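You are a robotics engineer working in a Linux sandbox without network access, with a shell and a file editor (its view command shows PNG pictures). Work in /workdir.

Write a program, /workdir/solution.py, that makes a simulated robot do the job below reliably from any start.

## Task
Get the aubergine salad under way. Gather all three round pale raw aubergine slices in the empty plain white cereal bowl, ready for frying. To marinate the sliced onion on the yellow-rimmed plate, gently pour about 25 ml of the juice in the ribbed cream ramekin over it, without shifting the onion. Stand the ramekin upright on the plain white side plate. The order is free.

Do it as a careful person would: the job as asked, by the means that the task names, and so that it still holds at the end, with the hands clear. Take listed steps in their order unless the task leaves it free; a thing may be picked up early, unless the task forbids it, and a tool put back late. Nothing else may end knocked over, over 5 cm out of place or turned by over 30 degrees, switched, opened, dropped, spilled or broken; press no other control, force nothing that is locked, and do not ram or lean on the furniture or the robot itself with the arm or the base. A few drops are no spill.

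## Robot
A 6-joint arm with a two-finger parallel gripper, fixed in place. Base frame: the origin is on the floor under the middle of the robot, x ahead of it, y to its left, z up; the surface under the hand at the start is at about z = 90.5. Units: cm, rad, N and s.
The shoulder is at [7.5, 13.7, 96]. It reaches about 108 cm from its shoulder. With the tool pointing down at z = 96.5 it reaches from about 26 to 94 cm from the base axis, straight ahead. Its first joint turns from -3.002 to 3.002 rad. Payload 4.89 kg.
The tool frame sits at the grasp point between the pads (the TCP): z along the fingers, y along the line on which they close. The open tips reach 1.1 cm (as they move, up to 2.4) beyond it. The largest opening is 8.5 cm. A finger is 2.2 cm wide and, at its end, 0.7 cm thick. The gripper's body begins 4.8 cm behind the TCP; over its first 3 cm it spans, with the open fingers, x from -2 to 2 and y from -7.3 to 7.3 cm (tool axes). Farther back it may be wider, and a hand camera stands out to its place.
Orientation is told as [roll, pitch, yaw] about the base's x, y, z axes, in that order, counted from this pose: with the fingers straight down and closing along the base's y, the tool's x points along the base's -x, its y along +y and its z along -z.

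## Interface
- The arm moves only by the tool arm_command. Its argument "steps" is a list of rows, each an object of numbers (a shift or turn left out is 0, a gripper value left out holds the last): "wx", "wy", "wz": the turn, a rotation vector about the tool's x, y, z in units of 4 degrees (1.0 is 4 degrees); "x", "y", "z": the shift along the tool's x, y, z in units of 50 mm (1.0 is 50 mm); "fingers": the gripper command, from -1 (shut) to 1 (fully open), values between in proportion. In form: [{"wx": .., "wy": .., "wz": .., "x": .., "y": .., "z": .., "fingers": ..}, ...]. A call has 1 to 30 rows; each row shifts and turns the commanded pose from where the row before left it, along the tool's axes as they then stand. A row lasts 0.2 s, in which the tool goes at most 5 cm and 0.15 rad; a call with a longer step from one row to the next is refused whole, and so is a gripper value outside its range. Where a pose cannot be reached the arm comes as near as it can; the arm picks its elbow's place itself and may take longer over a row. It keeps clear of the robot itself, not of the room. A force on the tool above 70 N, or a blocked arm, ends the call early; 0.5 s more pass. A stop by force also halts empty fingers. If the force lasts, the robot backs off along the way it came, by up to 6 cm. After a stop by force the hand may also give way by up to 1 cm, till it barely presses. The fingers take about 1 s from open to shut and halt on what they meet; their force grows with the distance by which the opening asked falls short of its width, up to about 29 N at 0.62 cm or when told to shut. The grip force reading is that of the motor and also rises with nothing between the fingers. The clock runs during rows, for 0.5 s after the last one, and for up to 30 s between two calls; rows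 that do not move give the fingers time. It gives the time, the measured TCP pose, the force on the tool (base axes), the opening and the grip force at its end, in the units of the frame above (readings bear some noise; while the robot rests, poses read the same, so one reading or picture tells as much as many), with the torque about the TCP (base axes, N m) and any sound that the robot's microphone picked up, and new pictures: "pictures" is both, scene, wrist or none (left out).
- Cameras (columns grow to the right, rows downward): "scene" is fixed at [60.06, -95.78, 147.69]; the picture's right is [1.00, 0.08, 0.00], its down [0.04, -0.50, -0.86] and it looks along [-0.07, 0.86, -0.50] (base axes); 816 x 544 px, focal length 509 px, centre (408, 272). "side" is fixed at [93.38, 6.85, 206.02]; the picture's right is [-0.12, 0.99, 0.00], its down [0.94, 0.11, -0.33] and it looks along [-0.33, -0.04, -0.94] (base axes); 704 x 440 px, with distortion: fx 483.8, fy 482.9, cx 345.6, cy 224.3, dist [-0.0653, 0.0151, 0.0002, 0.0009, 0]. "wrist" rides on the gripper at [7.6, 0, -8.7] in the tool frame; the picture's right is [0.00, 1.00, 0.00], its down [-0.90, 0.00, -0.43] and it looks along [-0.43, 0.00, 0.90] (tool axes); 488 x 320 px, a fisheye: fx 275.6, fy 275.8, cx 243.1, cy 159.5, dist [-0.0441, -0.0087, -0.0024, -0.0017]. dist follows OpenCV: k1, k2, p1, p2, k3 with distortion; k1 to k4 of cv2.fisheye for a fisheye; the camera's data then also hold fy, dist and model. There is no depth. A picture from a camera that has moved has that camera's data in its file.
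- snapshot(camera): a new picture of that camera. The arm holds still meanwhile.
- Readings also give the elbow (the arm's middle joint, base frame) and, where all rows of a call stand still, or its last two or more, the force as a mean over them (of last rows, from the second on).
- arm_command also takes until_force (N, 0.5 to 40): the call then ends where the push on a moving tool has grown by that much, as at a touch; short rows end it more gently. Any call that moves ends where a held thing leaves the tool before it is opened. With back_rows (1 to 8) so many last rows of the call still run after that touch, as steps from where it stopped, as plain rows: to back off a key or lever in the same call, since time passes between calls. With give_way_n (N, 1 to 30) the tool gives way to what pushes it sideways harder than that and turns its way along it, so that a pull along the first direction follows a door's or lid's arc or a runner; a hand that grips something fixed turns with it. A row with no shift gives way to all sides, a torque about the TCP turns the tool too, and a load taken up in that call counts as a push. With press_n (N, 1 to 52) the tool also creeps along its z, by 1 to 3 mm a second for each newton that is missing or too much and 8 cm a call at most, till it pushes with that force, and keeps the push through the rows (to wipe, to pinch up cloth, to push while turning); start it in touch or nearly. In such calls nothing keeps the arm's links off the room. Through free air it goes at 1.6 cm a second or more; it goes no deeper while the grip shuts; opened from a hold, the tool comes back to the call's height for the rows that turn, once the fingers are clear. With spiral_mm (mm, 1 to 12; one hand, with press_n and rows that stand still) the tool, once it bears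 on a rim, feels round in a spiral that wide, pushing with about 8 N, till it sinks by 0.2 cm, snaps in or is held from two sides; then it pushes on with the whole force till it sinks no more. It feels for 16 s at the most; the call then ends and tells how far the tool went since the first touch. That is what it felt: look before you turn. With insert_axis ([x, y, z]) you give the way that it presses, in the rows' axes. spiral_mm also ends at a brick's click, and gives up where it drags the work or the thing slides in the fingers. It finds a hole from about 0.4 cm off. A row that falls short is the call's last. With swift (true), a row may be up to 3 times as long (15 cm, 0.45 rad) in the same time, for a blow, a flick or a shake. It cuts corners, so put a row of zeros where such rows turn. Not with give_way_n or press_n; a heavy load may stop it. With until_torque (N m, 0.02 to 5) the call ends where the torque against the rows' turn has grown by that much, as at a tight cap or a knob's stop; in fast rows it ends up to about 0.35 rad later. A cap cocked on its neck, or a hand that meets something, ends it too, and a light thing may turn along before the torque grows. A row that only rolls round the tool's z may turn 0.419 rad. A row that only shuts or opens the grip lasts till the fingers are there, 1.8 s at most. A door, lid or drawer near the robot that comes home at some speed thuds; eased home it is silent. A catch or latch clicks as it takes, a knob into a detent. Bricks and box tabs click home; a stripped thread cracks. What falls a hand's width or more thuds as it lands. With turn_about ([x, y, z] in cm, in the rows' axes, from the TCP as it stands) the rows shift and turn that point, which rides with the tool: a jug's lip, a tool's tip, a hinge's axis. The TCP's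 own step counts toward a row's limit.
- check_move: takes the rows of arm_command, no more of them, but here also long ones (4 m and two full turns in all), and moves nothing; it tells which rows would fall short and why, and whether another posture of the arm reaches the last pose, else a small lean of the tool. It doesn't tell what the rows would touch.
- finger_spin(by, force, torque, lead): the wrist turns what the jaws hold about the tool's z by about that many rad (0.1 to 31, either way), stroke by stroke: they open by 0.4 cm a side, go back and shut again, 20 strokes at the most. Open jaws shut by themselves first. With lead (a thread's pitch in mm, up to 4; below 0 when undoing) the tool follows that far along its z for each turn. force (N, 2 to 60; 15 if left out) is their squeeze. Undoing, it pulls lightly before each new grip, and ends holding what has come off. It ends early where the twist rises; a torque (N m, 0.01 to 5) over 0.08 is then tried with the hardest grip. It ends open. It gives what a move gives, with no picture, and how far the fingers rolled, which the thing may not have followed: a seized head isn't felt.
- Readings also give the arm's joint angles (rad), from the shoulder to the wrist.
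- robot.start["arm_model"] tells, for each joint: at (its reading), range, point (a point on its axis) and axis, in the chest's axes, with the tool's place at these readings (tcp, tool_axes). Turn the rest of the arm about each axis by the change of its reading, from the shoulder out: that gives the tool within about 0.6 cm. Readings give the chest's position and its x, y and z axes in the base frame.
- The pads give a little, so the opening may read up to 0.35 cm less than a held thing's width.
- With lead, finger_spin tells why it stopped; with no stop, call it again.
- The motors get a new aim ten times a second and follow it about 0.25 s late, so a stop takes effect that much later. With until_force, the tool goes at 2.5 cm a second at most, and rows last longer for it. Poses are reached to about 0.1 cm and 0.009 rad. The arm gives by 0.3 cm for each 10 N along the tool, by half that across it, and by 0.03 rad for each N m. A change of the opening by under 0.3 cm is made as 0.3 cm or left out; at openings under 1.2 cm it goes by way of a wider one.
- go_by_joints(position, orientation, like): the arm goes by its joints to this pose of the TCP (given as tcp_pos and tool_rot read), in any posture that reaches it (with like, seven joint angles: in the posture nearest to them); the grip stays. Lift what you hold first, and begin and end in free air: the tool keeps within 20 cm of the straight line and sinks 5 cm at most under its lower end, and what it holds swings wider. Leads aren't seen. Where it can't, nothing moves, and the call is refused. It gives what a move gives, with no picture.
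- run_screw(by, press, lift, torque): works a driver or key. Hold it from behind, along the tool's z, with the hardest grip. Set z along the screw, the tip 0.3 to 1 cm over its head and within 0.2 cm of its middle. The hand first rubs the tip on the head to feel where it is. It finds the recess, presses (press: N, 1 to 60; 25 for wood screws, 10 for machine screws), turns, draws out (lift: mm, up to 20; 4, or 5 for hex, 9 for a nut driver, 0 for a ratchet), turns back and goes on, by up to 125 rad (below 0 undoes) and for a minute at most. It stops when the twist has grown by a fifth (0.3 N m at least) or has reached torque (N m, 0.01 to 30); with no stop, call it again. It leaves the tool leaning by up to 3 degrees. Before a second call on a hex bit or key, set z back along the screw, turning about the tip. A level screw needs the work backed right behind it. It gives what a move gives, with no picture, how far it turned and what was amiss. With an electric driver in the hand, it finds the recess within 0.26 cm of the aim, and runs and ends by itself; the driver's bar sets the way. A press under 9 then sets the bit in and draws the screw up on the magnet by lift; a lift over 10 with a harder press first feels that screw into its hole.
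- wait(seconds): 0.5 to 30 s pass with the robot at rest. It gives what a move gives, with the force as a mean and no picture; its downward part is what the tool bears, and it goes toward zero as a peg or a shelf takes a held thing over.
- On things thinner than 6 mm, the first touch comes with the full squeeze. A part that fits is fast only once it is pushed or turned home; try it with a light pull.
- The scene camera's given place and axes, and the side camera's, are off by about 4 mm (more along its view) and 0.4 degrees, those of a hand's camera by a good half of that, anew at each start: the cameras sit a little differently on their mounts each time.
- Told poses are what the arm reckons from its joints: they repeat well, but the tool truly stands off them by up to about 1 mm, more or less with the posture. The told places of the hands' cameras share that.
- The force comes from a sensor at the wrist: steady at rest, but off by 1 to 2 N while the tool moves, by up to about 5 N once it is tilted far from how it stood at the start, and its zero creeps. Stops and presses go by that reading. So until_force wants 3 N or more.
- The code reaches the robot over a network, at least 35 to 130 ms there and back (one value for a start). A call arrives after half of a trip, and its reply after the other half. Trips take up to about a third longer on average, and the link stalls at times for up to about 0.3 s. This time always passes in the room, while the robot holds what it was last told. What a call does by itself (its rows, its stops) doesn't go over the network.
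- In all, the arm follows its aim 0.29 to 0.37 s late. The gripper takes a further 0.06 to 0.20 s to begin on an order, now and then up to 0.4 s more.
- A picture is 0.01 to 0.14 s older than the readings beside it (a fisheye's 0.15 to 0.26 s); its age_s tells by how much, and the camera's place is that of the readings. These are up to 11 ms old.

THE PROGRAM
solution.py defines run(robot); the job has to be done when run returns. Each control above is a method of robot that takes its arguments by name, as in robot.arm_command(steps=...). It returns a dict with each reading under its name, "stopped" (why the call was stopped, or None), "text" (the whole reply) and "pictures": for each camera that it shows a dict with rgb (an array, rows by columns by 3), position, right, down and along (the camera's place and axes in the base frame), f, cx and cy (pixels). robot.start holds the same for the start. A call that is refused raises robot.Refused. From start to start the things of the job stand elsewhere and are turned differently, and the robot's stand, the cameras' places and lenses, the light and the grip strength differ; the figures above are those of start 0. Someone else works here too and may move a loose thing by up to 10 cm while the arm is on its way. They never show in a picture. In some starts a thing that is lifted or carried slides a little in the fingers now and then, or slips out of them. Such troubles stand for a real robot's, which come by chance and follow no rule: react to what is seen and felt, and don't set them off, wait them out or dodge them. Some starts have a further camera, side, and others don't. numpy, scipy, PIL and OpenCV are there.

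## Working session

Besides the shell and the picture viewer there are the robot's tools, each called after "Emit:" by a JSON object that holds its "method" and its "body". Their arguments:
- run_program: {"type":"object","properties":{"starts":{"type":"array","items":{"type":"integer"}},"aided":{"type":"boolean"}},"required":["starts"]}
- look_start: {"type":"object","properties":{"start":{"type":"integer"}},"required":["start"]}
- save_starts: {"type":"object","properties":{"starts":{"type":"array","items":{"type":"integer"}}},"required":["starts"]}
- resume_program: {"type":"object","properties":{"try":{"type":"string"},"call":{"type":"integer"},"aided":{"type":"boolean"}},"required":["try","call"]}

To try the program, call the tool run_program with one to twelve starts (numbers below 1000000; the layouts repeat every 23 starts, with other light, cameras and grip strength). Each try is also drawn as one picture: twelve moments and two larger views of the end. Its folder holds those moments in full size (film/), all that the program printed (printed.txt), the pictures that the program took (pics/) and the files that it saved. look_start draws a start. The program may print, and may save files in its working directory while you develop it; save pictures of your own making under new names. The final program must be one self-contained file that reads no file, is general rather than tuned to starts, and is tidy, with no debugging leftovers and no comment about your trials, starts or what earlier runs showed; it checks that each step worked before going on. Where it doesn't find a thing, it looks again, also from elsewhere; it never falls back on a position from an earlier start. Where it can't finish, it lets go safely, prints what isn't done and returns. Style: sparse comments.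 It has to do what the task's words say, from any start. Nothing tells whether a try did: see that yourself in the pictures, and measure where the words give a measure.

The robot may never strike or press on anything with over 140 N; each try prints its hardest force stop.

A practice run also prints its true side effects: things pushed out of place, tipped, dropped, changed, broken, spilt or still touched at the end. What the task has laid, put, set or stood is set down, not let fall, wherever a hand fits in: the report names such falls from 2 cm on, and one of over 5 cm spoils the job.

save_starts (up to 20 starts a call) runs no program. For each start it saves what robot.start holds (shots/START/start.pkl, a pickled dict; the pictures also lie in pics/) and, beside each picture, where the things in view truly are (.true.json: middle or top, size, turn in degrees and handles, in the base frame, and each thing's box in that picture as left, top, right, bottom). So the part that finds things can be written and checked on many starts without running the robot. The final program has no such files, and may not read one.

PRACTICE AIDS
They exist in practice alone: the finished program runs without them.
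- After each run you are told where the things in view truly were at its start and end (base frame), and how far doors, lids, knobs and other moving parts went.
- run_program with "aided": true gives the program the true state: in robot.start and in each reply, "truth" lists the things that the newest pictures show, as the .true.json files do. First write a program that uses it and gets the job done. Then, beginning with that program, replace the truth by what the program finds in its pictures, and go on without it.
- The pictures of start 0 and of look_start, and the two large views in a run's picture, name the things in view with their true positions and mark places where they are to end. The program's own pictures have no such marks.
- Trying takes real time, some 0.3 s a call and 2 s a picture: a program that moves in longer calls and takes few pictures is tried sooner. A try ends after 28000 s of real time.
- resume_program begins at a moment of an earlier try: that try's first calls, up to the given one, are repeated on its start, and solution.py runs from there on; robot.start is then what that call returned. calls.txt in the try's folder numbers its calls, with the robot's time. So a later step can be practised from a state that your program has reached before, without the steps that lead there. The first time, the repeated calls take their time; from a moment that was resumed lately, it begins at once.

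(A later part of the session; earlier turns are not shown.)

```bash
cd /workdir && ls && wc -l src/*.py && cat build.sh && cat src/a_head.py src/b_view.py src/c_find.py
```

```text
build.sh
dev
pics
runs
shots
solution.py
src
start0
   66 src/a_head.py
  128 src/b_view.py
  106 src/c_find.py
  124 src/d_cup.py
   94 src/e_arm.py
  463 src/f_job.py
  981 total
#!/bin/sh
cd /workdir
if [ "$1" = dev ]; then cat src/*.py dev/hook.py > solution.py; else cat src/*.py | grep -v '# DEV$' > solution.py; fi
python3 -c "import ast;ast.parse(open('solution.py').read())" && wc -l solution.py
"""Aubergine slices into the bowl, 25 ml of juice over the onion, the ramekin onto the side plate."""
import copy
from collections import namedtuple

import cv2
import numpy as np
from scipy.ndimage import gaussian_filter1d, map_coordinates, maximum_filter
from scipy.optimize import brentq, least_squares
from scipy.spatial.transform import Rotation

DOWN = np.diag([-1.0, 1.0, -1.0])
UP = np.array([0.0, 0.0, 1.0])
COUNTER = 90.5
AREA = ((25.0, 105.0), (-70.0, 80.0))
REACH = 90.0
OPEN = 8.5
PORTION = 25.0

Dish = namedtuple('Dish', 'radius height')
DISHES = {
    'ramekin': Dish(4.47, 4.6),
    'bowl': Dish(7.45, 6.8),
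    'side plate': Dish(9.95, 2.0),
    'onion plate': Dish(11.6, 2.6),
    'other dish': Dish(8.1, 4.6),
}
SLICE_COUNT = 3
SLICE_AXES = np.array([5.15, 4.13])
SLICE_THICKNESS = 0.6
Slice = namedtuple('Slice', 'xy yaw axes')


class Unfinished(Exception):
    """A step cannot be done."""


class Retry(Exception):
    """A grasp missed or the held thing is gone; the step starts over."""


def turn(axis, angle):
    return Rotation.from_rotvec(np.asarray(axis, float) * angle).as_matrix()


def unit(v):
    return v / (np.linalg.norm(v, axis=-1, keepdims=True) + 1e-12)


def at(xy, z):
    return np.array([xy[0], xy[1], z], float)


def gap(a, b):
    return float(np.hypot(a[0] - b[0], a[1] - b[1]))


def spokes(count):
    angle = np.arange(count) * 2 * np.pi / count
    return np.stack([np.cos(angle), np.sin(angle), np.zeros(count)], -1)


def tip_reach(opening):
    """How far the finger tips stand beyond the TCP; they swing on 5.75 cm links."""
    return np.sqrt(5.75 ** 2 - (3.7 - (OPEN - opening) / 2) ** 2) - 3.3


# ---------------------------------------------------------------- pictures

class View:
    """A wrist picture with its fisheye geometry and the part that the gripper leaves free."""

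    def __init__(self, picture, tcp, rot, opening, eye_error=0.0):
        self.picture, self.tcp, self.rot, self.opening = picture, tcp, rot, opening
        self.eye = np.asarray(picture['position'], float) + eye_error * rot[:, 2]
        self.axes = np.array([picture['right'], picture['down'], picture['along']], float)
        self.rgb = cv2.GaussianBlur(np.asarray(picture['rgb'], np.float32), (0, 0), 0.7)
        self.grey = self.rgb @ np.float32([0.5, 0.4, 0.1])
        self.log_grey = 70 * np.log(self.grey + 20)
        self.free = self._free_pixels(opening)

    def project(self, points):
        pic = self.picture
        x, y, z = np.moveaxis((np.asarray(points, float) - self.eye) @ self.axes.T, -1, 0)
        r = np.hypot(x, y) + 1e-9
        angle = np.minimum(np.arctan2(r, z), 1.3)
        scale = angle * np.polyval([*pic['dist'][::-1], 1.0], angle ** 2) / r
        return np.stack([pic['f'] * x * scale + pic['cx'], pic['fy'] * y * scale + pic['cy']], -1)

    def _free_pixels(self, opening):
        y, tip = opening / 2, tip_reach(opening)
        parts = [(1.1, [(y, tip), (y + 0.75, tip), (y + 0.75, tip - 3.8), (y, tip - 3.8)]),
                 (0.7, [(y + 0.7, tip - 0.3), (y + 1.4, tip - 2.4), (y + 1.4, tip - 4.4), (y, tip - 4.4)]),
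                 (1.9, [(y + 0.1, tip - 4.3), (y + 1.3, tip - 4.3), (2.2, -7.8), (0, -7.8)]),
                 (1.1, [(y + 1, tip - 4.7), (y + 3.1, tip - 4.8), (7, -7.5), (3, -7.5)]),
                 (3.0, [(0, -6.2), (4, -6.2), (4, -8), (0, -8)])]
        hand = np.zeros(self.grey.shape, np.uint8)
        for half, outline in parts:
            for side in (-1, 1):
                corners = np.array([(x, side * a, b) for x in (-half, half) for a, b in outline])
                pixels = self.project(self.tcp + corners @ self.rot.T)
                cv2.fillConvexPoly(hand, cv2.convexHull(np.int32(np.round(pixels))), 1)
        rows, cols = hand.shape
        v, u = np.indices(hand.shape)
        free = (np.hypot(u - cols / 2, v - rows / 2) < 0.54 * cols) & (u > 1) & (v > 1)
        return np.uint8(free & (u < cols - 2) & (v < rows - 2) & (cv2.dilate(hand, np.ones((11, 11))) == 0))

    def without(self, points):
        """The same view with a held thing, given by points of its hull, blanked out."""
        other = copy.copy(self)
        other.free = self.free.copy()
        hull = cv2.convexHull(np.int32(np.round(self.project(points))))
        cv2.fillConvexPoly(other.free, hull, 0)
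        cv2.polylines(other.free, [hull], True, 0, 9)
        return other

    def sees(self, pixels):
        return map_coordinates(self.free, [pixels[..., 1], pixels[..., 0]], order=0) > 0

    def colours(self, points):
        """The colours at those of the points that are in sight."""
        pixels = self.project(np.reshape(points, (-1, 3)))
        pixels = np.int32(np.round(pixels[self.sees(pixels)]))
        return self.rgb[pixels[:, 1], pixels[:, 0]]

    def edges(self, image, points, outward, reach):
        """Near each point, the best step from bright to dark along outward: pixel, normal, height."""
        pixels = self.project(points)
        along = self.project(points + 0.02 * outward[0]) - pixels
        normal = unit(along[:, ::-1] * [1, -1])
        normal *= np.sign(np.sum(normal * (self.project(points + 0.02 * outward[1]) - pixels), 1))[:, None]
        steps = np.arange(-reach - 2, reach + 2.1, 0.5)
        line = pixels[:, None] + steps[:, None] * normal[:, None]
        profile = map_coordinates(image, [line[..., 1], line[..., 0]], order=1, mode='nearest')
        fall = -gaussian_filter1d(profile, 1.5, axis=1, order=1, mode='nearest') * 2 * self.sees(line)
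        best = 3 + np.argmax((fall * (1 - 0.4 * (steps / steps[-1]) ** 2))[:, 3:-3], 1)
        a, b, c = (fall[np.arange(len(best)), best + k] for k in (-1, 0, 1))
        shift = np.clip(0.5 * (a - c) / np.minimum(a - 2 * b + c, -1e-6), -1, 1)
        found = pixels + (steps[best] + 0.5 * shift)[:, None] * normal
        return found, normal, np.where(self.sees(pixels) & (np.minimum(a, c) > 0), b, 0.0)


def ring_peaks(view, z, radius, area, count, sign=1):
    """Middles of bright discs (dark ones with sign -1) in the plane at height z, the best first."""
    cell, width = 0.25, 0.33
    xs, ys = (np.arange(low - radius, high + radius, cell) for low, high in area)
    x, y = np.meshgrid(xs, ys, indexing='ij')
    pixels = np.float32(view.project(np.stack([x, y, np.full_like(x, z)], -1)))
    seen = np.float32(view.sees(pixels))
    plan = cv2.GaussianBlur(cv2.remap(view.log_grey, pixels, None, cv2.INTER_LINEAR), (0, 0), 1.0)
    gx, gy = np.gradient(plan)
    weight = sign * seen / (np.hypot(gx, gy) + 4.0)
    k = np.arange(-int((radius + 1) / cell), int((radius + 1) / cell) + 1) * cell
    kx, ky = np.meshgrid(k, k, indexing='ij')
    r = np.hypot(kx, ky) + 1e-6
    ring = np.exp(-0.5 * ((r - radius) / width) ** 2)
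    ring /= ring.sum()

    def spread(image, kernel):
        return cv2.filter2D(np.float32(image), -1, np.float32(kernel), borderType=cv2.BORDER_CONSTANT)

    score = -spread(gx * weight, ring * kx / r) - spread(gy * weight, ring * ky / r)
    score /= np.maximum(spread(seen, ring), 0.6)
    i, j = np.nonzero((score == maximum_filter(score, int(2.5 / cell))) & (score > 0.2))
    order = np.argsort(-score[i, j])[:count]
    return [np.array([xs[i[n]], ys[j[n]]]) for n in order]


def fit_outline(view, shape, guess, slack, reaches):
    """Fits a level closed curve to edges; gives its values, the share in sight and the share on an edge."""
    values = np.array(guess, float)
    for reach in reaches:
        points = shape(values)
        tangent = unit(np.roll(points, -1, 0) - np.roll(points, 1, 0))
        image = view.grey if reach == reaches[-1] else view.log_grey
        found, normal, height = view.edges(image, points, (tangent, np.cross(tangent, UP)), reach)
        good = height > 4
        if good.sum() < 12:
            return values, 0.0, 0.0

        def misfit(v):
            return np.sum((view.project(shape(v)) - found) * normal, 1)

        values = least_squares(lambda v: np.r_[misfit(v)[good], (v - guess) / slack], values,
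                               loss='cauchy', f_scale=max(0.7, reach / 4), max_nfev=20).x
    seen = view.sees(view.project(shape(values)))
    return values, seen.mean(), np.sum(seen & good & (abs(misfit(values)) < 1.3)) / max(seen.sum(), 1)


def around(xy, reach):
    return (xy[0] - reach, xy[0] + reach), (xy[1] - reach, xy[1] + reach)


def ring_colours(view, xy, z, radii):
    return view.colours(at(xy, z) + np.multiply.outer(radii, spokes(48)))


def yellowness(colours):
    red, green, blue = np.median(colours, 0)
    return (red + green - 2 * blue) / 2 / max((red + green + blue) / 3, 1.0)


def looks_like(view, kind, xy):
    """Tells the dishes apart by the brightness, evenness and colour of their middle, flank and brim."""
    radius, height = DISHES[kind]
    middle, flank, brim, rim = (ring_colours(view, xy, COUNTER + height, np.linspace(a, b, 5) * radius)
                                for a, b in ((0, 0.45), (0.5, 0.7), (0.78, 0.88), (0.92, 0.96)))
    if min(len(flank), len(brim), len(rim)) < 20:
        return False
    white = max(np.percentile(part.mean(1), 85) for part in (flank, brim, rim))

    def light(part):
        return np.median(part.mean(1)) / white

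    def even(part):
        low, high = np.percentile(part.mean(1), [15, 85])
        return low / max(high, 1.0)

    yellow_brim = yellowness(brim) - yellowness(flank) > 0.07
    pale = -0.45 < yellowness(flank) < 0.3
    plain = light(flank) + even(flank) - max(yellowness(flank), 0)
    if kind == 'ramekin':
        if len(middle) < 20:
            return False
        red, green, _ = np.median(middle, 0)
        return light(middle) < 0.68 and even(middle) > 0.5 and red < 1.17 * green
    if kind == 'bowl':
        # From close by, the shaded floor fills a part of the flank's ring.
        distance = np.linalg.norm(at(xy, COUNTER + height) - view.eye)
        return pale and plain > np.interp(distance, [20, 50], [0.75, 1.0]) and light(brim) > 0.5
    if kind == 'side plate':
        return pale and light(flank) > 0.72 and even(flank) > 0.6 and not yellow_brim
    if kind == 'onion plate':
        return light(brim) > 0.65 and yellow_brim
    return plain < 0.95


def find_dish(view, kind, near=None):
    """The middle of that dish's rim and how well it shows, or None; near is where it was seen last."""
    radius, height = DISHES[kind]
    area, in_sight = (AREA, 0.7) if near is None else (around(near, 12), 0.2)
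    z = COUNTER + height - 0.1
    best = None
    for xy in ring_peaks(view, z, radius, area, 4):
        distance = np.linalg.norm(at(xy, z) - view.eye)
        rim = (radius + 0.002 * distance) * spokes(90)
        values, seen, sharp = fit_outline(view, lambda v: v + rim, at(xy, z), np.array([3, 3, 0.02 * distance]),
                                          (np.clip(round(300 / distance), 6, 18), 5, 3))
        misfit = abs(values[2] - z) / (0.8 + 0.035 * (view.eye[2] - z))
        if seen < in_sight or sharp < (0.65 if kind == 'ramekin' else 0.8) or misfit > 1:
            continue
        quality = seen * sharp * (1 - 0.3 * misfit) * ((view.eye[2] - z) / distance) ** 2
        if looks_like(view, kind, values) and (best is None or quality > best[1]):
            best = values[:2], quality
    return best


def oval(values, z, count=48):
    angle = np.arange(count) * 2 * np.pi / count
    radius = values[2] + values[3] * np.cos(2 * angle) + values[4] * np.sin(2 * angle)
    return at(values, z) + radius[:, None] * spokes(count)


def find_slices(view, area=None):
    """Pale, sharply edged ovals of a slice's size on the dark counter; in a given area the hand may hide or shade them."""
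    radius, z = SLICE_AXES.sum() / 4, COUNTER + SLICE_THICKNESS
    area, in_sight, evenness = (AREA, 0.8, 0.55) if area is None else (area, 0.6, 0.3)
    found = []
    for xy in ring_peaks(view, z, radius, area, 14):
        inside = ring_colours(view, xy, z, np.linspace(0.2, 1.4, 4))
        outside = ring_colours(view, xy, z, [3.2, 3.5])
        if len(inside) < 60 or len(outside) < 25:
            continue
        low, usual, high = np.percentile(inside.mean(1), [10, 40, 90])
        ground = np.median(outside.mean(1))
        if low < evenness * high or ground > 0.58 * usual or not -0.08 < yellowness(inside) < 0.5:
            continue
        distance = np.linalg.norm(at(xy, z) - view.eye)
        values, seen, sharp = fit_outline(view, lambda v: oval(v, z), [*xy, radius, 0, 0],
                                          np.array([2, 2, 0.5, 0.5, 0.5]), (max(4, round(190 / distance)), 3))
        stretch = np.hypot(values[3], values[4])
        sized = abs(values[2] / radius - 1) < 0.08 + 0.7 / (view.eye[2] - z)
        if seen < in_sight or sharp < 0.8 or not sized or not 0.1 < stretch < 0.45:
            continue
        blur = 0.012 * distance
        inner, outer = (view.colours(oval(values + [0, 0, step, 0, 0], z)).mean(1) for step in (-blur, blur))
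        if min(len(inner), len(outer)) < 12 or np.median(inner) - np.median(outer) < 0.6 * (low - ground):
            continue
        if all(gap(values, other.xy) > 2 for other in found):
            found.append(Slice(values[:2], np.arctan2(values[4], values[3]) / 2,
                               2 * (values[2] + np.array([stretch, -stretch]))))
    return found


def slice_in_fingers(view):
    """Whether pale flesh with dark skin along its near edge shows between the finger tips."""
    rays = spokes(48)[np.arange(-6, 7), None] * np.arange(1.0, 3.6, 0.06)[:, None]
    pixels = view.project(view.tcp + (rays + [0, 0, tip_reach(view.opening) - 0.5]) @ view.rot.T)
    green = map_coordinates(view.rgb[..., 1], [pixels[..., 1], pixels[..., 0]], order=1) + 15
    flesh = np.median(green[:, :10], 1)
    return np.median(flesh) > 85 and np.percentile(1 - green.min(1) / flesh, 25) > 0.28
```

```bash
cd /workdir && cat src/d_cup.py src/e_arm.py
```

```text
# ---------------------------------------------------------------- the ramekin and its juice

class Cup:
    """The ramekin as a body of revolution: top is the middle of its mouth, axis points up out of it.

    depth is how far below the mouth the juice's level plane crosses the axis;
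    GAUGE is the ml that the ramekin holds for each cubic cm of this simple shape.
    """
    RIM, BEAD = 4.31, 0.22
    FOOT, FOOT_DEPTH, FOOT_ROUND = 4.0, 4.46, 0.3
    BORE, TAPER = 4.09, 0.1
    FLOOR = 3.8
    WALL = 4.15
    GAUGE = 1.125

    def __init__(self, top, axis=UP, depth=2.4):
        self.top, self.axis, self.depth = np.array(top, float), unit(np.array(axis, float)), depth

    def moved(self, rot, shift):
        return Cup(rot @ self.top + shift, rot @ self.axis, self.depth)

    def lean(self):
        return np.arccos(np.clip(self.axis[2], -1, 1))

    def tilt(self):
        return np.arctan2(-self.axis[1], self.axis[2])

    def radials(self, count):
        first = unit(np.cross([0.0, 1.0, 0.0], self.axis))
        return spokes(count)[:, :2] @ np.array([first, np.cross(self.axis, first)])

    def hull(self):
        out = self.radials(24)
        return np.concatenate([self.top + (self.RIM + self.BEAD) * out,
                               self.top - DISHES['ramekin'].height * self.axis + self.WALL * out])

    def _outline(self, eye, out, radius, depth, rounding, side):
        """Where the line of sight grazes a rounded ring, on its outer (1) or inner (-1) side."""
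        core = self.top + radius * out - depth * self.axis
        sight = core - eye
        normal = side * unit(np.sum(sight * out, 1)[:, None] * self.axis - (sight @ self.axis)[:, None] * out)
        return core + rounding * normal, normal

    def curves(self, eye, count=120):
        """Outer rim, inner rim, foot and shore line: points, tangents, the way to the dark side, visibility."""
        out = self.radials(count)
        level = self.top[2] - self.depth * self.axis[2]
        down = (self.top[2] + self.BORE * out[:, 2] - level) / (self.axis[2] + self.TAPER * out[:, 2])
        shore = self.top + (self.BORE - self.TAPER * down)[:, None] * out - down[:, None] * self.axis
        outer, outer_dark = self._outline(eye, out, self.RIM, self.BEAD, self.BEAD, 1)
        inner, inner_dark = self._outline(eye, out, self.RIM, self.BEAD, self.BEAD, -1)
        foot, foot_dark = self._outline(eye, out, self.FOOT, self.FOOT_DEPTH, self.FOOT_ROUND, 1)
        facing = np.sum(unit(eye - outer) * (out - self.TAPER * self.axis), 1)
        behind = inner + (inner - eye) * ((level - inner[:, 2]) / (inner[:, 2] - eye[2]))[:, None]
        through = shore + (eye - shore) * (down / ((eye - shore) @ self.axis))[:, None]
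        return (np.concatenate([outer, inner, foot, shore]), np.tile(np.cross(self.axis, out), (4, 1)),
                np.concatenate([outer_dark, inner_dark, foot_dark, -out]),
                np.array([facing < -0.04,
                          np.linalg.norm(behind - self.top + self.depth * self.axis, axis=1) < 3.6,
                          facing > 0.12,
                          np.linalg.norm(through - self.top, axis=1) < 3.85]))


def fit_cup(view, guess, shift, lean, reaches=(10, 5, 3), sink=1.0):
    """Fits place, lean and juice level; gives the cup and, for each curve, the share found on an edge."""
    across = guess.radials(4)[:2]
    slack = np.array([shift, shift, shift, lean, lean, sink])

    def cup(v):
        return Cup(guess.top + v[:3], guess.axis + v[3:5] @ across, guess.depth + v[5])

    values = np.zeros(6)
    for reach in reaches:
        points, tangent, dark, visible = cup(values).curves(view.eye)
        found, normal, height = view.edges(view.grey, points, (tangent, dark), reach)
        visible = visible.ravel() & view.sees(view.project(points))
        weight = np.clip((height - 2) / 6, 0, 1) * visible

        def misfit(v):
            return np.sum((view.project(cup(v).curves(view.eye)[0]) - found) * normal, 1)

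        values = least_squares(lambda v: np.r_[misfit(v) * weight, v / slack], values, loss='cauchy',
                               f_scale=max(0.5, reach / 5), x_scale=[1, 1, 1, 0.2, 0.2, 1], max_nfev=15).x
    hits = ((abs(misfit(values)) < 1.2) & (weight > 0)).reshape(4, -1).sum(1)
    return cup(values), hits / np.maximum(visible.reshape(4, -1).sum(1), 8)


def find_cup(view, near):
    """The upright ramekin in a close view, or None; on a white plate it shows by its dark juice."""
    radius, height = DISHES['ramekin']
    rim, area = COUNTER + height + 0.2, around(near, 12)
    for xy in ring_peaks(view, rim, radius, area, 2) + ring_peaks(view, rim - 2, 3.7, area, 2, -1) + [near]:
        cup, (outer, _, _, shore) = fit_cup(view, Cup(at(xy, rim), depth=2.6), 0.7, 0.04, (14, 7, 4, 3))
        if min(outer, shore) > 0.6 and abs(cup.top[2] - rim) < 1.3 and cup.lean() < 0.15 and 0.6 < cup.depth < 3.9:
            return cup
    return None


def slide_of(view, cup):
    """How far the held ramekin has slid along the fingers, going by the edges of its rim and foot."""
    slides = np.arange(-0.4, 2.2, 0.05)
    scores = []
    for slide in slides:
        points, _, dark, visible = cup.moved(np.eye(3), slide * view.rot[:, 2]).curves(view.eye)
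        inside, outside = (view.project(points + side * dark).reshape(4, -1, 2)[:3] for side in (-0.09, 0.09))
        bright, dim = (map_coordinates(view.grey, [p[..., 1], p[..., 0]], order=1) + 5 for p in (inside, outside))
        use = visible[:3] & view.sees(inside) & view.sees(outside)
        contrast = np.clip((bright - dim) / (bright + dim), 0, 0.3) * use
        scores.append(contrast.sum(1) / np.maximum(use.sum(1), 8) @ [0.5, 1.5, 1.0])
    return slides[np.argmax(scores)]


def juice_ml(depth, lean):
    down = (np.arange(200) + 0.5) * Cup.FLOOR / 200
    radius = Cup.BORE - Cup.TAPER * down
    dry = np.clip((depth - down) / max(np.tan(lean), 0.01) / radius, -1, 1)
    return np.mean(radius ** 2 * (np.arccos(dry) - dry * np.sqrt(1 - dry ** 2))) * Cup.FLOOR * Cup.GAUGE


def brim_tilt(ml):
    """The tilt at which so much juice just stays in; it stands about half a mm over the lip."""
    return brentq(lambda tilt: juice_ml(Cup.WALL * np.tan(tilt) - 0.05 / np.cos(tilt), tilt) - max(ml, 1.0), 0.0, 1.5)


# ---------------------------------------------------------------- moving

class Arm:
    """Moves in the base frame; while something is held, still_holds() is asked after each call."""

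    def __init__(self, robot):
        self.robot = robot
        self.still_holds = None
        self.eye_error = 0.0
        self.note(robot.start)

    def note(self, reply):
        self.tcp = np.array(reply['tcp_pos'], float)
        self.rot = Rotation.from_euler('xyz', reply['tool_rot']).as_matrix() @ DOWN
        self.opening, self.squeeze = reply['gripper_width'], reply['finger_force']
        return reply.get('stopped')

    def rows(self, poses):
        tcp, rot, rows = self.tcp, self.rot, []
        for next_tcp, next_rot in poses:
            shift = rot.T @ (next_tcp - tcp) / 5
            twist = Rotation.from_matrix(rot.T @ next_rot).as_rotvec() / np.radians(4)
            rows.append(dict(zip(('x', 'y', 'z', 'wx', 'wy', 'wz'), map(float, [*shift, *twist]))))
            tcp, rot = next_tcp, next_rot
        return rows

    def follow(self, poses, opening=None, **options):
        for first in range(0, len(poses), 30):
            rows = self.rows(poses[first:first + 30])
            if opening is not None:
                rows[0]['fingers'] = 2 * opening / OPEN - 1
            stopped = self.note(self.robot.arm_command(steps=rows, **options))
            if self.still_holds and not self.still_holds():
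                self.still_holds = None
                raise Retry('it slipped out of the fingers')
            if stopped:
                return stopped
        return None

    def line(self, tcp, rot, step, eased):
        twist = Rotation.from_matrix(self.rot.T @ rot).as_rotvec()
        length = max(np.linalg.norm(tcp - self.tcp) / step, np.linalg.norm(twist) / min(0.14, 0.05 * step), 1)
        share = np.linspace(0, 1, int(np.ceil(length * (1.5 if eased else 1))) + 1)[1:]
        if eased:
            share = share ** 2 * (3 - 2 * share)
        return [(self.tcp + s * (tcp - self.tcp), self.rot @ turn(twist, s)) for s in share]

    def move(self, tcp, rot=None, step=4.8, opening=None):
        """A smooth straight move through free air, at most step cm a row."""
        rot = self.rot if rot is None else rot
        for _ in range(2):
            stopped = self.follow(self.line(tcp, rot, step, True), opening)
            if np.linalg.norm(self.tcp - tcp) < 1.0:
                return
        raise Unfinished(stopped or f'{np.round(tcp)} is out of reach')

    def lower(self, tcp, rot=None, step=0.5, force=5):
        """Goes slowly towards tcp and tells whether it met something."""
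        poses = self.line(tcp, self.rot if rot is None else rot, step, False)
        return bool(self.follow(poses, until_force=force))

    def grip(self, opening):
        self.still_holds = None
        self.note(self.robot.arm_command(steps=[{'fingers': 2 * opening / OPEN - 1}, {'x': 0.0}, {'x': 0.0}]))

    def wait(self, seconds):
        self.note(self.robot.wait(seconds=seconds))

    def mean_squeeze(self):
        readings = []
        for _ in range(4):
            self.wait(0.5)
            readings.append(self.squeeze)
        return np.mean(readings)

    def look(self):
        self.wait(0.5)
        picture = self.robot.snapshot(camera='wrist')['pictures']['wrist']
        return View(picture, self.tcp, self.rot, self.opening, self.eye_error)


def hand_points(tcp, rot, opening):
    y, tip = opening / 2, tip_reach(opening)
    tiers = ((1.1, y + 0.75, tip), (1.1, y + 1.4, tip - 2.4), (2.0, y + 3.2, tip - 4.3), (2.0, 7.3, -4.8))
    return tcp + np.array([(x, share * span, z) for half, span, z in tiers for x in (-half, 0, half)
                           for share in np.linspace(-1, 1, 9)]) @ rot.T


def room(points, things):
    """The least gap between the points and things that are given as (middle, radius, height)."""
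    return min((np.maximum(np.linalg.norm(points[:, :2] - xy, axis=1) - radius, points[:, 2] - COUNTER - height).min()
                for xy, radius, height in things), default=np.inf)
```

```bash
cd /workdir && cat src/f_job.py; cat dev/hook.py
```

```text
# ---------------------------------------------------------------- the job

LOOKOUTS = [(54, -25, 127), (54, 8, 127), (54, 40, 127)]
MORE_LOOKOUTS = [(45, 52, 118), (42, 22, 116), (42, -5, 116), (45, -40, 118), (68, -18, 118), (72, 6, 118),
                 (66, 32, 118)]
OVER_DISHES = COUNTER + DISHES['bowl'].height + 1.3
CUP_HEIGHT = DISHES['ramekin'].height
PLATE_FLOOR, BOWL_FLOOR = COUNTER + 0.5, COUNTER + 0.7
PINCH_OPENING = 2.4
DRIP_SPOT = np.array([0.7, -3.7])


class Cook:
    def __init__(self, robot):
        self.arm = Arm(robot)
        self.dishes, self.slices, self.misses = {}, [], []
        self.held = self.home = None
        self.gathered = self.lost_over_bowl = 0
        self.cup = self.first_hold = None
        self.poured_ml = self.tilt_error = 0.0
        self.ml_before_pour = None

    # ------------------------------------------------------------ getting about

    def look(self):
        """A view without the held thing in it."""
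        view = self.arm.look()
        if self.held == 'ramekin':
            self.follow_slide(view)
            return view.without(self.held_cup().hull())
        if self.held == 'slice':
            return view.without(view.tcp + view.rot[:, 2] * (tip_reach(self.arm.opening) - 0.5) + 2.8 * spokes(16))
        return view

    def travel(self, tcp, rot, opening=None):
        """Up, across above the tallest dish, and down."""
        arm = self.arm
        hang, step = {None: (4.0, 4.8), 'slice': (2.4, 3.0), 'ramekin': (5.3, 2.4)}[self.held]
        if gap(tcp, arm.tcp) > 2.5:
            height = OVER_DISHES + hang
            if arm.tcp[2] < height - 0.5:
                arm.move(at(arm.tcp, height), step=step / 2)
            if tcp[2] < height - 0.5:
                arm.move(at(tcp, height), rot, step, opening)
        arm.move(tcp, rot, step / 2 if gap(tcp, arm.tcp) < 2.5 else step, opening)

    def survey(self, enough, near=None, at_least=1):
        """Looks over the counter, first round about near, until enough() holds."""
        spots = LOOKOUTS[::-1 if self.arm.tcp[1] > LOOKOUTS[1][1] else 1] + MORE_LOOKOUTS
        if near is not None:
            spots.insert(0, at(unit(near) * np.clip(np.hypot(*near) - 3, 40, 78), 115))
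        quality, sightings = {}, []
        for count, spot in enumerate(spots, 1):
            if self.held == 'ramekin':
                self.travel(np.array(spot, float), self.cup_pose(UP, 0.0)[1])
            else:
                self.travel(np.array(spot, float), turn([0, 1, 0], 0.15) @ DOWN, None if self.held else OPEN)
            view = self.look()
            for kind in DISHES:
                found = find_dish(view, kind)
                if found and found[1] > quality.get(kind, 0):
                    self.dishes[kind], quality[kind] = found
            sightings += [(gap(seen.xy, view.eye), seen) for seen in find_slices(view)]
            self.slices = []
            for distance, seen in sorted(sightings, key=lambda sighting: sighting[0]):
                in_dish = any(gap(seen.xy, xy) < DISHES[kind].radius - 1 for kind, xy in self.dishes.items())
                known = any(gap(seen.xy, other.xy) < 3.5 for other in self.slices)
                if distance < 50 and np.hypot(*seen.xy) < REACH and not in_dish and not known:
                    self.slices.append(seen)
            print('  survey', self.dishes, [s.xy for s in self.slices])  # DEV
            if count >= at_least and enough():
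                return True
        return False

    def spot(self, view, kind):
        """Takes that dish's place from a close view; tells how far it is from where it was believed to be."""
        before = self.dishes[kind]
        if kind == 'ramekin':
            cup = find_cup(view, before)
            found = cup and [cup.top[:2]]
        else:
            found = find_dish(view, kind, before)
        print('  spot', kind, before, found)  # DEV
        if not found:
            return np.inf
        self.dishes[kind] = found[0]
        return gap(found[0], before)

    def place_of(self, kind, lost=False):
        near = self.dishes.pop(kind) if lost else None
        if kind not in self.dishes and not self.survey(lambda: kind in self.dishes, near):
            raise Unfinished(f'the {kind} is nowhere to be seen')
        return self.dishes[kind]

    def hover(self, kind, pose, opening=None):
        """Goes to pose(middle of that dish) and follows the dish until a look from there agrees."""
        off = 0.0
        for _ in range(6):
            self.travel(*pose(self.place_of(kind, lost=off == np.inf)), opening)
            view = self.look()
            off = self.spot(view, kind)
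            if off < 1.2:
                return view
        raise Unfinished(f'the {kind} cannot be made out from close by')

    def roomy_yaw(self, place, opening, liked, aim):
        """The turn of the hand, near the liked one, that leaves the fingers room beside the things round aim."""
        things = [(xy, *DISHES[kind]) for kind, xy in self.dishes.items()]
        things += [(other.xy, SLICE_AXES[0] / 2, SLICE_THICKNESS) for other in self.slices]
        things = [thing for thing in things if gap(thing[0], aim) > 3]
        yaws = np.r_[np.clip(np.arctan(np.tan(liked)), -1.55, 1.55), np.linspace(-1.55, 1.55, 37)]
        gaps = np.array([room(hand_points(place(yaw), turn(UP, yaw) @ DOWN, opening), things) for yaw in yaws])
        best = np.argmax(np.minimum(gaps, 1.4) - 0.6 * abs(np.sin(yaws - liked)) - 0.01 * abs(yaws))
        if gaps[best] < 0.2:
            raise Retry('there is no room for the fingers')
        return yaws[best]

    def back_off(self):
        """Rises with empty fingers, opened no wider than is needed to leave what lies between them."""
        arm = self.arm
        self.held = self.cup = arm.still_holds = None
        if arm.tcp[2] < OVER_DISHES + 3:
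            arm.grip(np.clip(arm.opening + 0.5, PINCH_OPENING, OPEN))
            arm.move(at(arm.tcp, OVER_DISHES + 5), step=2.0)

    # ------------------------------------------------------------ slices

    def misses_at(self, seen):
        return sum(gap(seen.xy, xy) < 2 for xy in self.misses)

    def all_slices_known(self):
        return self.gathered + sum(self.misses_at(seen) < 2 for seen in self.slices) >= SLICE_COUNT

    def slice_grip(self, target):
        """Across the slice's narrow side if there is room, and turned another way after a miss."""
        liked = target.yaw + (0.0, 0.0, 0.4, -0.4, 1.57)[self.misses_at(target) % 5]
        yaw = self.roomy_yaw(lambda _: at(target.xy, COUNTER + 2.2), 6.0, liked, target.xy)
        width = np.hypot(*(SLICE_AXES * [np.sin(yaw - target.yaw), np.cos(yaw - target.yaw)]))
        return turn(UP, yaw) @ DOWN, width

    def refind(self, view, target, reach):
        found = find_slices(view, around(target.xy, reach))
        if not found:
            raise Retry('it is not where it was')
        return min(found, key=lambda seen: gap(seen.xy, target.xy))

    def close_lightly(self, width):
        """The flesh dents easily and the fingers make no small steps, so each tighter grip starts from wide open."""
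        felt = 0.0
        for asked in np.arange(width - 0.09, SLICE_AXES[1] - 0.55, -0.035):
            self.arm.grip(asked)
            before, felt = felt, self.arm.mean_squeeze()
            if felt > 0.8 or (felt > 0.5 and before > 0.35):
                return
            self.arm.grip(asked + 1.5)
        raise Retry('the fingers closed on nothing')

    def take_slice(self, target):
        arm = self.arm
        for _ in range(4):
            rot, width = self.slice_grip(target)
            self.travel(at(target.xy, OVER_DISHES + 5), rot, width + 1.5)
            view, before = self.look(), target
            target = self.refind(view, target, 12)
            if gap(target.xy, before.xy) < 1.5:
                break
        self.slices = [other for other in self.slices if gap(other.xy, target.xy) > 3]
        for kind in [kind for kind, xy in self.dishes.items() if gap(xy, target.xy) < DISHES[kind].radius + 12]:
            self.spot(view, kind)
        rot, width = self.slice_grip(target)
        arm.move(at(target.xy, OVER_DISHES + 2.5), rot, 3.0, width + 1.5)
        if arm.lower(at(target.xy, COUNTER + tip_reach(width + 1.5) + 1.4), rot):
            raise Retry('something is in the way of the fingers')
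        target = self.refind(self.look(), target, 3)
        if gap(target.xy, arm.tcp) > 1.0:
            raise Retry('it is not between the fingers')
        arm.move(at(target.xy, arm.tcp[2]), rot, 0.5)
        if arm.lower(at(target.xy, COUNTER + tip_reach(width) + 0.1), rot, 0.15, 4):
            raise Retry('the fingers met something')
        self.close_lightly(width + 0.2 * abs(np.sin(2 * (np.arctan2(-rot[0, 1], rot[1, 1]) - target.yaw))))
        self.held, self.home = 'slice', arm.tcp
        arm.still_holds = lambda: arm.squeeze > 0.25 or slice_in_fingers(arm.look())
        arm.move(arm.tcp + 2 * UP, step=0.6)

    def lay_slice(self):
        arm = self.arm
        rot, pile = arm.rot, SLICE_THICKNESS * (self.gathered + self.lost_over_bowl)
        height = BOWL_FLOOR + pile + tip_reach(arm.opening) + 0.5
        for _ in range(4):
            self.hover('bowl', lambda xy: (at(xy, OVER_DISHES + 2.6), rot))
            middle = self.dishes['bowl']
            arm.move(at(middle, arm.tcp[2]), rot, 1.0)
            if not arm.lower(at(middle, height + 0.8), rot, force=4):
                arm.lower(at(middle, height), rot, 0.1, 3)
            if arm.tcp[2] < height + 1.5:
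                break
            arm.move(at(arm.tcp, OVER_DISHES + 2.6), step=1.0)
        else:
            raise Unfinished('the way into the bowl is blocked')
        arm.grip(arm.opening + 0.9)
        self.held, laid = None, arm.tcp - tip_reach(arm.opening) * UP
        arm.move(at(laid, OVER_DISHES + 5), step=2.0)
        view = self.look()
        bowl = self.place_of('bowl', lost=self.spot(view, 'bowl') == np.inf)
        flesh = yellowness(ring_colours(view, laid, laid[2] + 0.4, [0.4, 0.8, 1.2]))
        china = yellowness(ring_colours(view, laid, COUNTER + 4.5, [5.0, 5.5]))
        print('  laid', laid, bowl, flesh, china)  # DEV
        if gap(laid, bowl) > 4 or flesh < china + 0.03:
            self.lost_over_bowl += 1
            raise Retry('it does not show in the bowl')

    def gather_slices(self):
        for _ in range(5 * SLICE_COUNT):
            if self.gathered >= SLICE_COUNT:
                return
            if not self.slices:
                self.survey(self.all_slices_known)
            if not self.slices:
                break
            order = [(self.misses_at(seen), gap(seen.xy, self.arm.tcp)) for seen in self.slices]
            target = self.slices.pop(order.index(min(order)))
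            try:
                self.take_slice(target)
                self.lay_slice()
                self.gathered += 1
            except Retry as why:
                print(f'A slice: {why}; looking again.')
                self.misses.append(target.xy)
                if self.held and 'bowl' in self.dishes and gap(self.arm.tcp, self.dishes['bowl']) < 12:
                    self.lost_over_bowl += 1
                self.back_off()
                self.survey(self.all_slices_known, self.arm.tcp[:2])
        if self.slices or self.gathered + self.lost_over_bowl < SLICE_COUNT:
            raise Unfinished(f'only {self.gathered} of them were laid in')
        print('A slice was lost over the bowl, and none is left on the counter.')

    # ------------------------------------------------------------ ramekin

    def held_cup(self):
        return self.cup.moved(self.arm.rot, self.arm.tcp)

    def keep_in_hand(self, cup):
        self.cup = cup.moved(self.arm.rot.T, -self.arm.rot.T @ self.arm.tcp)

    def hold(self):
        """How much of the ramekin's wall is between the fingers."""
        return tip_reach(self.arm.opening) - self.cup.top[2] - Cup.WALL * self.cup.axis[1]

    def follow_slide(self, view):
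        slide = slide_of(view, self.held_cup())
        print('  slide', round(slide, 2), 'hold', round(self.hold(), 2))  # DEV
        if slide > 0.33:
            self.cup.top[2] += slide

    def cup_pose(self, top, tilt):
        """The tool's pose that has the held ramekin's mouth at top and tips it away from the fingers."""
        axis = DOWN @ self.cup.axis
        rot = turn([1, 0, 0], tilt) @ turn(unit(np.cross(axis, UP)), np.arccos(np.clip(axis[2], -1, 1))) @ DOWN
        return top - rot @ self.cup.top, rot

    def take_ramekin(self):
        """Pinches the ramekin's wall, with the finger tips above the juice."""
        arm = self.arm

        def over_wall(xy, z):
            def place(yaw, height=COUNTER + CUP_HEIGHT):
                return at(xy, height) + turn(UP, yaw)[:, 1] * Cup.WALL

            yaw = self.roomy_yaw(place, PINCH_OPENING, 0.0, xy)
            return place(yaw, z), turn(UP, yaw) @ DOWN

        self.hover('ramekin', lambda xy: over_wall(xy, OVER_DISHES + 4), PINCH_OPENING)
        xy = self.dishes['ramekin']
        on_plate = gap(xy, self.dishes.get('side plate', (0, 0))) < 6
        rim = (PLATE_FLOOR if on_plate else COUNTER) + CUP_HEIGHT
        above, rot = over_wall(xy, rim + tip_reach(PINCH_OPENING) + 0.8)
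        arm.move(at(above, OVER_DISHES + 2.5), rot, 2.0)
        if arm.lower(above, rot):
            raise Retry('something is in the way of the fingers')
        cup = find_cup(self.look(), xy)
        if cup is None:
            raise Retry('it is not where it was')
        print('  standing', cup.top, np.degrees(cup.axis)[:2], round(cup.depth, 3))  # DEV
        self.dishes['ramekin'] = cup.top[:2]
        wall = cup.top + rot[:, 1] * Cup.WALL
        if gap(wall, arm.tcp) > 1.2:
            raise Retry('it is not under the fingers')
        # The rim's known height tells how far the camera is off along the fingers.
        arm.eye_error = np.clip(arm.eye_error + cup.top[2] - rim, -0.9, 0.9)
        arm.move(at(wall, arm.tcp[2]), rot, 0.5)
        if arm.lower(at(wall, rim - np.clip(cup.depth - 0.35, 1.3, 2.5) + tip_reach(0.6)), rot, 0.3, 4):
            raise Retry('the fingers met something')
        arm.grip(0.0)
        if not 0.25 < arm.opening < 1.0:
            raise Retry('the fingers did not close on the wall')
        self.keep_in_hand(Cup(at(cup.top, rim), UP, cup.depth))
        self.cup.top[1] = -Cup.WALL
        self.held, self.home = 'ramekin', self.held_cup().top
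        arm.still_holds = lambda: arm.opening > 0.2
        self.first_hold = self.hold()
        del self.dishes['ramekin']
        arm.move(arm.tcp + 1.8 * UP, step=0.4)

    def set_down(self, floor):
        """Lowers the ramekin, level, till it stands on a floor at that height, and lets go; False if blocked."""
        arm = self.arm
        top = at(self.held_cup().top, floor + CUP_HEIGHT)
        if self.held_cup().top[2] > top[2] + 1.4:
            arm.lower(*self.cup_pose(top + 1.2 * UP, 0.0), 0.3, 4)
        for _ in range(3):
            if not arm.lower(*self.cup_pose(top - 1.0 * UP, 0.0), 0.09, 3.5):
                raise Unfinished('nothing bears the ramekin there')
            self.look()
            print('  touch', self.held_cup().top[2] - top[2])  # DEV
            if self.held_cup().top[2] < top[2] + 0.45:
                break
        else:
            arm.move(arm.tcp + 2 * UP, step=0.5)
            return False
        self.dishes['ramekin'] = self.held_cup().top[:2]
        arm.grip(PINCH_OPENING)
        self.held = self.cup = None
        arm.move(at(arm.tcp, OVER_DISHES + 4), step=1.0)
        return True

    def with_ramekin(self, step):
        for _ in range(8):
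            try:
                if self.held != 'ramekin':
                    self.take_ramekin()
                return step()
            except Retry as why:
                print(f'The ramekin: {why}; looking again.')
                if self.held == 'ramekin':
                    self.dishes['ramekin'] = self.held_cup().top[:2]
                self.back_off()
        raise Unfinished('the ramekin cannot be kept hold of')

    def measure_juice(self):
        """The juice in the held ramekin, read against the dark counter where it was picked up."""
        for height in (1.8, 3.0, 5.0):
            self.travel(*self.cup_pose(self.home + height * UP, 0.0))
            self.arm.wait(0.8)
            view = self.arm.look()
            self.follow_slide(view)
            known = self.held_cup()
            fits = [fit_cup(view, Cup(known.top, known.axis, known.depth + more), 0.5, 0.1) for more in (0.0, 0.5)]
            cup, hits = max(fits, key=lambda fit: fit[1].sum())
            print('  measure', view.rot.T @ (cup.top - view.tcp), np.degrees(view.rot.T @ cup.axis)[:2], round(cup.depth, 3), hits, juice_ml(cup.depth, cup.lean()))  # DEV
            if hits.min() > 0.5:
                self.keep_in_hand(cup)
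                return juice_ml(cup.depth, cup.lean())
        raise Unfinished("the juice's level cannot be read")

    def pour_pose(self, plate, tilt):
        """Slow juice runs down the outer wall and drips from the foot, which stays close over the heap's low side."""
        foot = at(plate + DRIP_SPOT, COUNTER + 3.3 + 1.5 * max(0.0, 1 - tilt / 0.45))
        return self.cup_pose(foot + turn([1, 0, 0], tilt) @ [0.0, Cup.FOOT, Cup.FOOT_DEPTH], tilt)

    def tip(self, plate, tilt, degrees_a_row):
        now = self.held_cup().tilt()
        rows = 1 + int(abs(np.degrees(tilt - now)) / degrees_a_row)
        stopped = self.arm.follow([self.pour_pose(plate, t) for t in np.linspace(now, tilt, rows + 1)[1:]])
        if stopped:
            raise Unfinished(stopped)

    def pour(self, left_ml, amount):
        """Tips briskly to short of where the juice runs, then drip by drip; gives the tilt, or None if it broke off."""
        begin, end = (brim_tilt(ml) + self.tilt_error for ml in (left_ml, left_ml - amount))
        self.hover('onion plate', lambda xy: self.pour_pose(xy, 0.0))
        plate, reached = self.dishes['onion plate'], None
        stages = [(begin - 0.11, 2.0), (begin - 0.06, 0.4)]
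        stages += [(tilt, 0.08) for tilt in np.linspace(begin - 0.06, end, 4)[1:]]
        for tilt, pace in stages:
            if self.hold() < 1.05 or gap(self.dishes['onion plate'], plate) > 2:
                break
            self.ml_before_pour = left_ml
            self.tip(plate, tilt, pace)
            self.spot(self.look(), 'onion plate')
        else:
            self.arm.wait(1.0)
            reached = self.held_cup().tilt()
        self.tip(plate, 0.0, 2.5)
        return reached

    def pour_portion(self):
        """Pours a little short, reads the level, and tops up with the tilt corrected by what came out."""
        tilt = None
        for _ in range(10):
            left = self.measure_juice()
            if self.ml_before_pour is not None:
                self.poured_ml += self.ml_before_pour - left
                self.ml_before_pour = None
            if tilt is not None:
                self.tilt_error += np.clip(tilt - brim_tilt(left) - self.tilt_error, -0.08, 0.08)
                print('  poured', self.poured_ml, 'tilt', np.degrees(tilt), 'error', np.degrees(self.tilt_error))  # DEV
                tilt = None
            if self.hold() < self.first_hold - 0.45 and self.set_down(COUNTER):
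                print('The ramekin slid in the fingers; taking it anew.')
                self.take_ramekin()
            elif self.poured_ml < PORTION - 3.0:
                tilt = self.pour(left, PORTION - self.poured_ml - (2.5 if self.poured_ml < 10 else 0.0))
            else:
                break
        if abs(self.poured_ml - PORTION) > 0.25 * PORTION:
            raise Unfinished(f'{self.poured_ml:.0f} ml were poured')

    def stand_on_plate(self):
        for _ in range(4):
            self.hover('side plate', lambda xy: self.cup_pose(at(xy, COUNTER + CUP_HEIGHT + 4.0), 0.0))
            plate = self.dishes['side plate']
            self.arm.lower(*self.cup_pose(at(plate, PLATE_FLOOR + CUP_HEIGHT + 1.3), 0.0), 0.3, 4)
            if self.spot(self.look(), 'side plate') < 1.5 and self.set_down(PLATE_FLOOR):
                break
        else:
            raise Unfinished('the way down to the plate is blocked')
        view = self.look()
        cup = find_cup(view, self.dishes['ramekin'])
        if cup is None:
            raise Unfinished('it is not seen to stand upright there')
        self.spot(view.without(cup.hull()), 'side plate')
        print('  placed', cup.top, np.degrees(cup.lean()), self.dishes['side plate'])  # DEV
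        if gap(cup.top, self.dishes['side plate']) > 3:
            raise Retry('it is off the middle of the plate')

    def let_go(self):
        """Puts back whatever is held and rises."""
        arm = self.arm
        try:
            if self.held == 'ramekin':
                top = self.held_cup().top
                arm.move(*self.cup_pose(at(top, max(top[2], OVER_DISHES + CUP_HEIGHT)), 0.0), 1.0)
                self.travel(*self.cup_pose(self.home + 2 * UP, 0.0))
                if not self.set_down(self.home[2] - CUP_HEIGHT):
                    arm.lower(arm.tcp - 4 * UP, step=0.1, force=3.5)
            elif self.held == 'slice':
                self.travel(self.home + 2 * UP, arm.rot)
                arm.lower(self.home, step=0.2)
        except (Retry, Unfinished, arm.robot.Refused) as why:
            print(f'Putting it back failed: {why}.')
        self.back_off()


def run(robot):
    cook = Cook(robot)
    needed = {'ramekin', 'bowl', 'side plate', 'onion plate'}
    steps = [
        ('the counter is not looked over',
         lambda: cook.survey(lambda: needed <= set(cook.dishes) and cook.all_slices_known(), at_least=len(LOOKOUTS))),
        ('the slices are not all in the bowl', cook.gather_slices),
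        ('the onion has not had its juice', lambda: cook.with_ramekin(cook.pour_portion)),
        ('the ramekin is not on the side plate', lambda: cook.with_ramekin(cook.stand_on_plate)),
        ('the hand is not drawn back', lambda: cook.travel(np.array(LOOKOUTS[0], float), DOWN, OPEN)),
    ]
    for lack, step in steps:
        try:
            step()
        except (Unfinished, robot.Refused) as why:
            print(f'Not done: {lack} ({why}).')
            cook.let_go()
    print(f'{cook.gathered} slices laid in the bowl, {cook.poured_ml:.1f} ml of juice poured.')


# ---- development logging
import pickle as _pickle, traceback as _tb, sys as _sys
np.set_printoptions(linewidth=200, precision=2, suppress=True)
_LOG = []
_TRACE = []
_print = print


def print(*a):
    line = ' '.join(str(x) for x in a)
    _TRACE.append(line)
    if not line.startswith(('#', '  ')):
        _print(line)


class _Spy:
    def __init__(s, robot):
        s.r, s.start, s.Refused, s.last, s.n = robot, robot.start, robot.Refused, robot.start, 0

    def __getattr__(s, name):
        def call(**k):
            r = getattr(s.r, name)(**k)
            s.n += 1
            who = '>'.join(f.name for f in _tb.extract_stack()[:-1] if f.name in vars(Cook) and f.name not in ('with_ramekin', 'gather_slices'))
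            if name == 'snapshot':
                _LOG.append(dict(tag=who.replace('>look', '').split('>')[-1], who=who, cam=k['camera'], pic=r['pictures'][k['camera']],
                                 state={a: b for a, b in s.last.items() if a != 'pictures'}, truth=r.get('truth'), call=s.n))
                print(f'#{s.n} pic {len(_LOG) - 1} {who}')
            elif name == 'check_move':
                print(f'#{s.n} check', r)
            else:
                s.last = r
                odd = 'reach' in r['text'] or r['stopped']
                if name != 'wait' or odd:
                    print(f"#{s.n} t{r['time_s']} {who} n{len(k.get('steps', []))} p{r['tcp_pos']} r{r['tool_rot']} F{r['force']} w{r['gripper_width']} g{r['finger_force']}",
                          ('STOP ' + str(r['stopped'])[:150]) if r['stopped'] else '', r['text'][:200] if 'reach' in r['text'] else '')
                if 'sound' in r['text'] or 'heard' in r['text']:
                    print('   TEXT', r['text'].replace('\n', ' | ')[:600])
            return r
        return call


_run = run


def run(robot):
    try:
        _run(_Spy(robot))
    finally:
        _pickle.dump(_LOG, open('log.pkl', 'wb'))
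        open('trace.txt', 'w').write('\n'.join(_TRACE) + '\n')
```

```bash
cd /workdir && ./build.sh dev
```

```text
1034 solution.py
```

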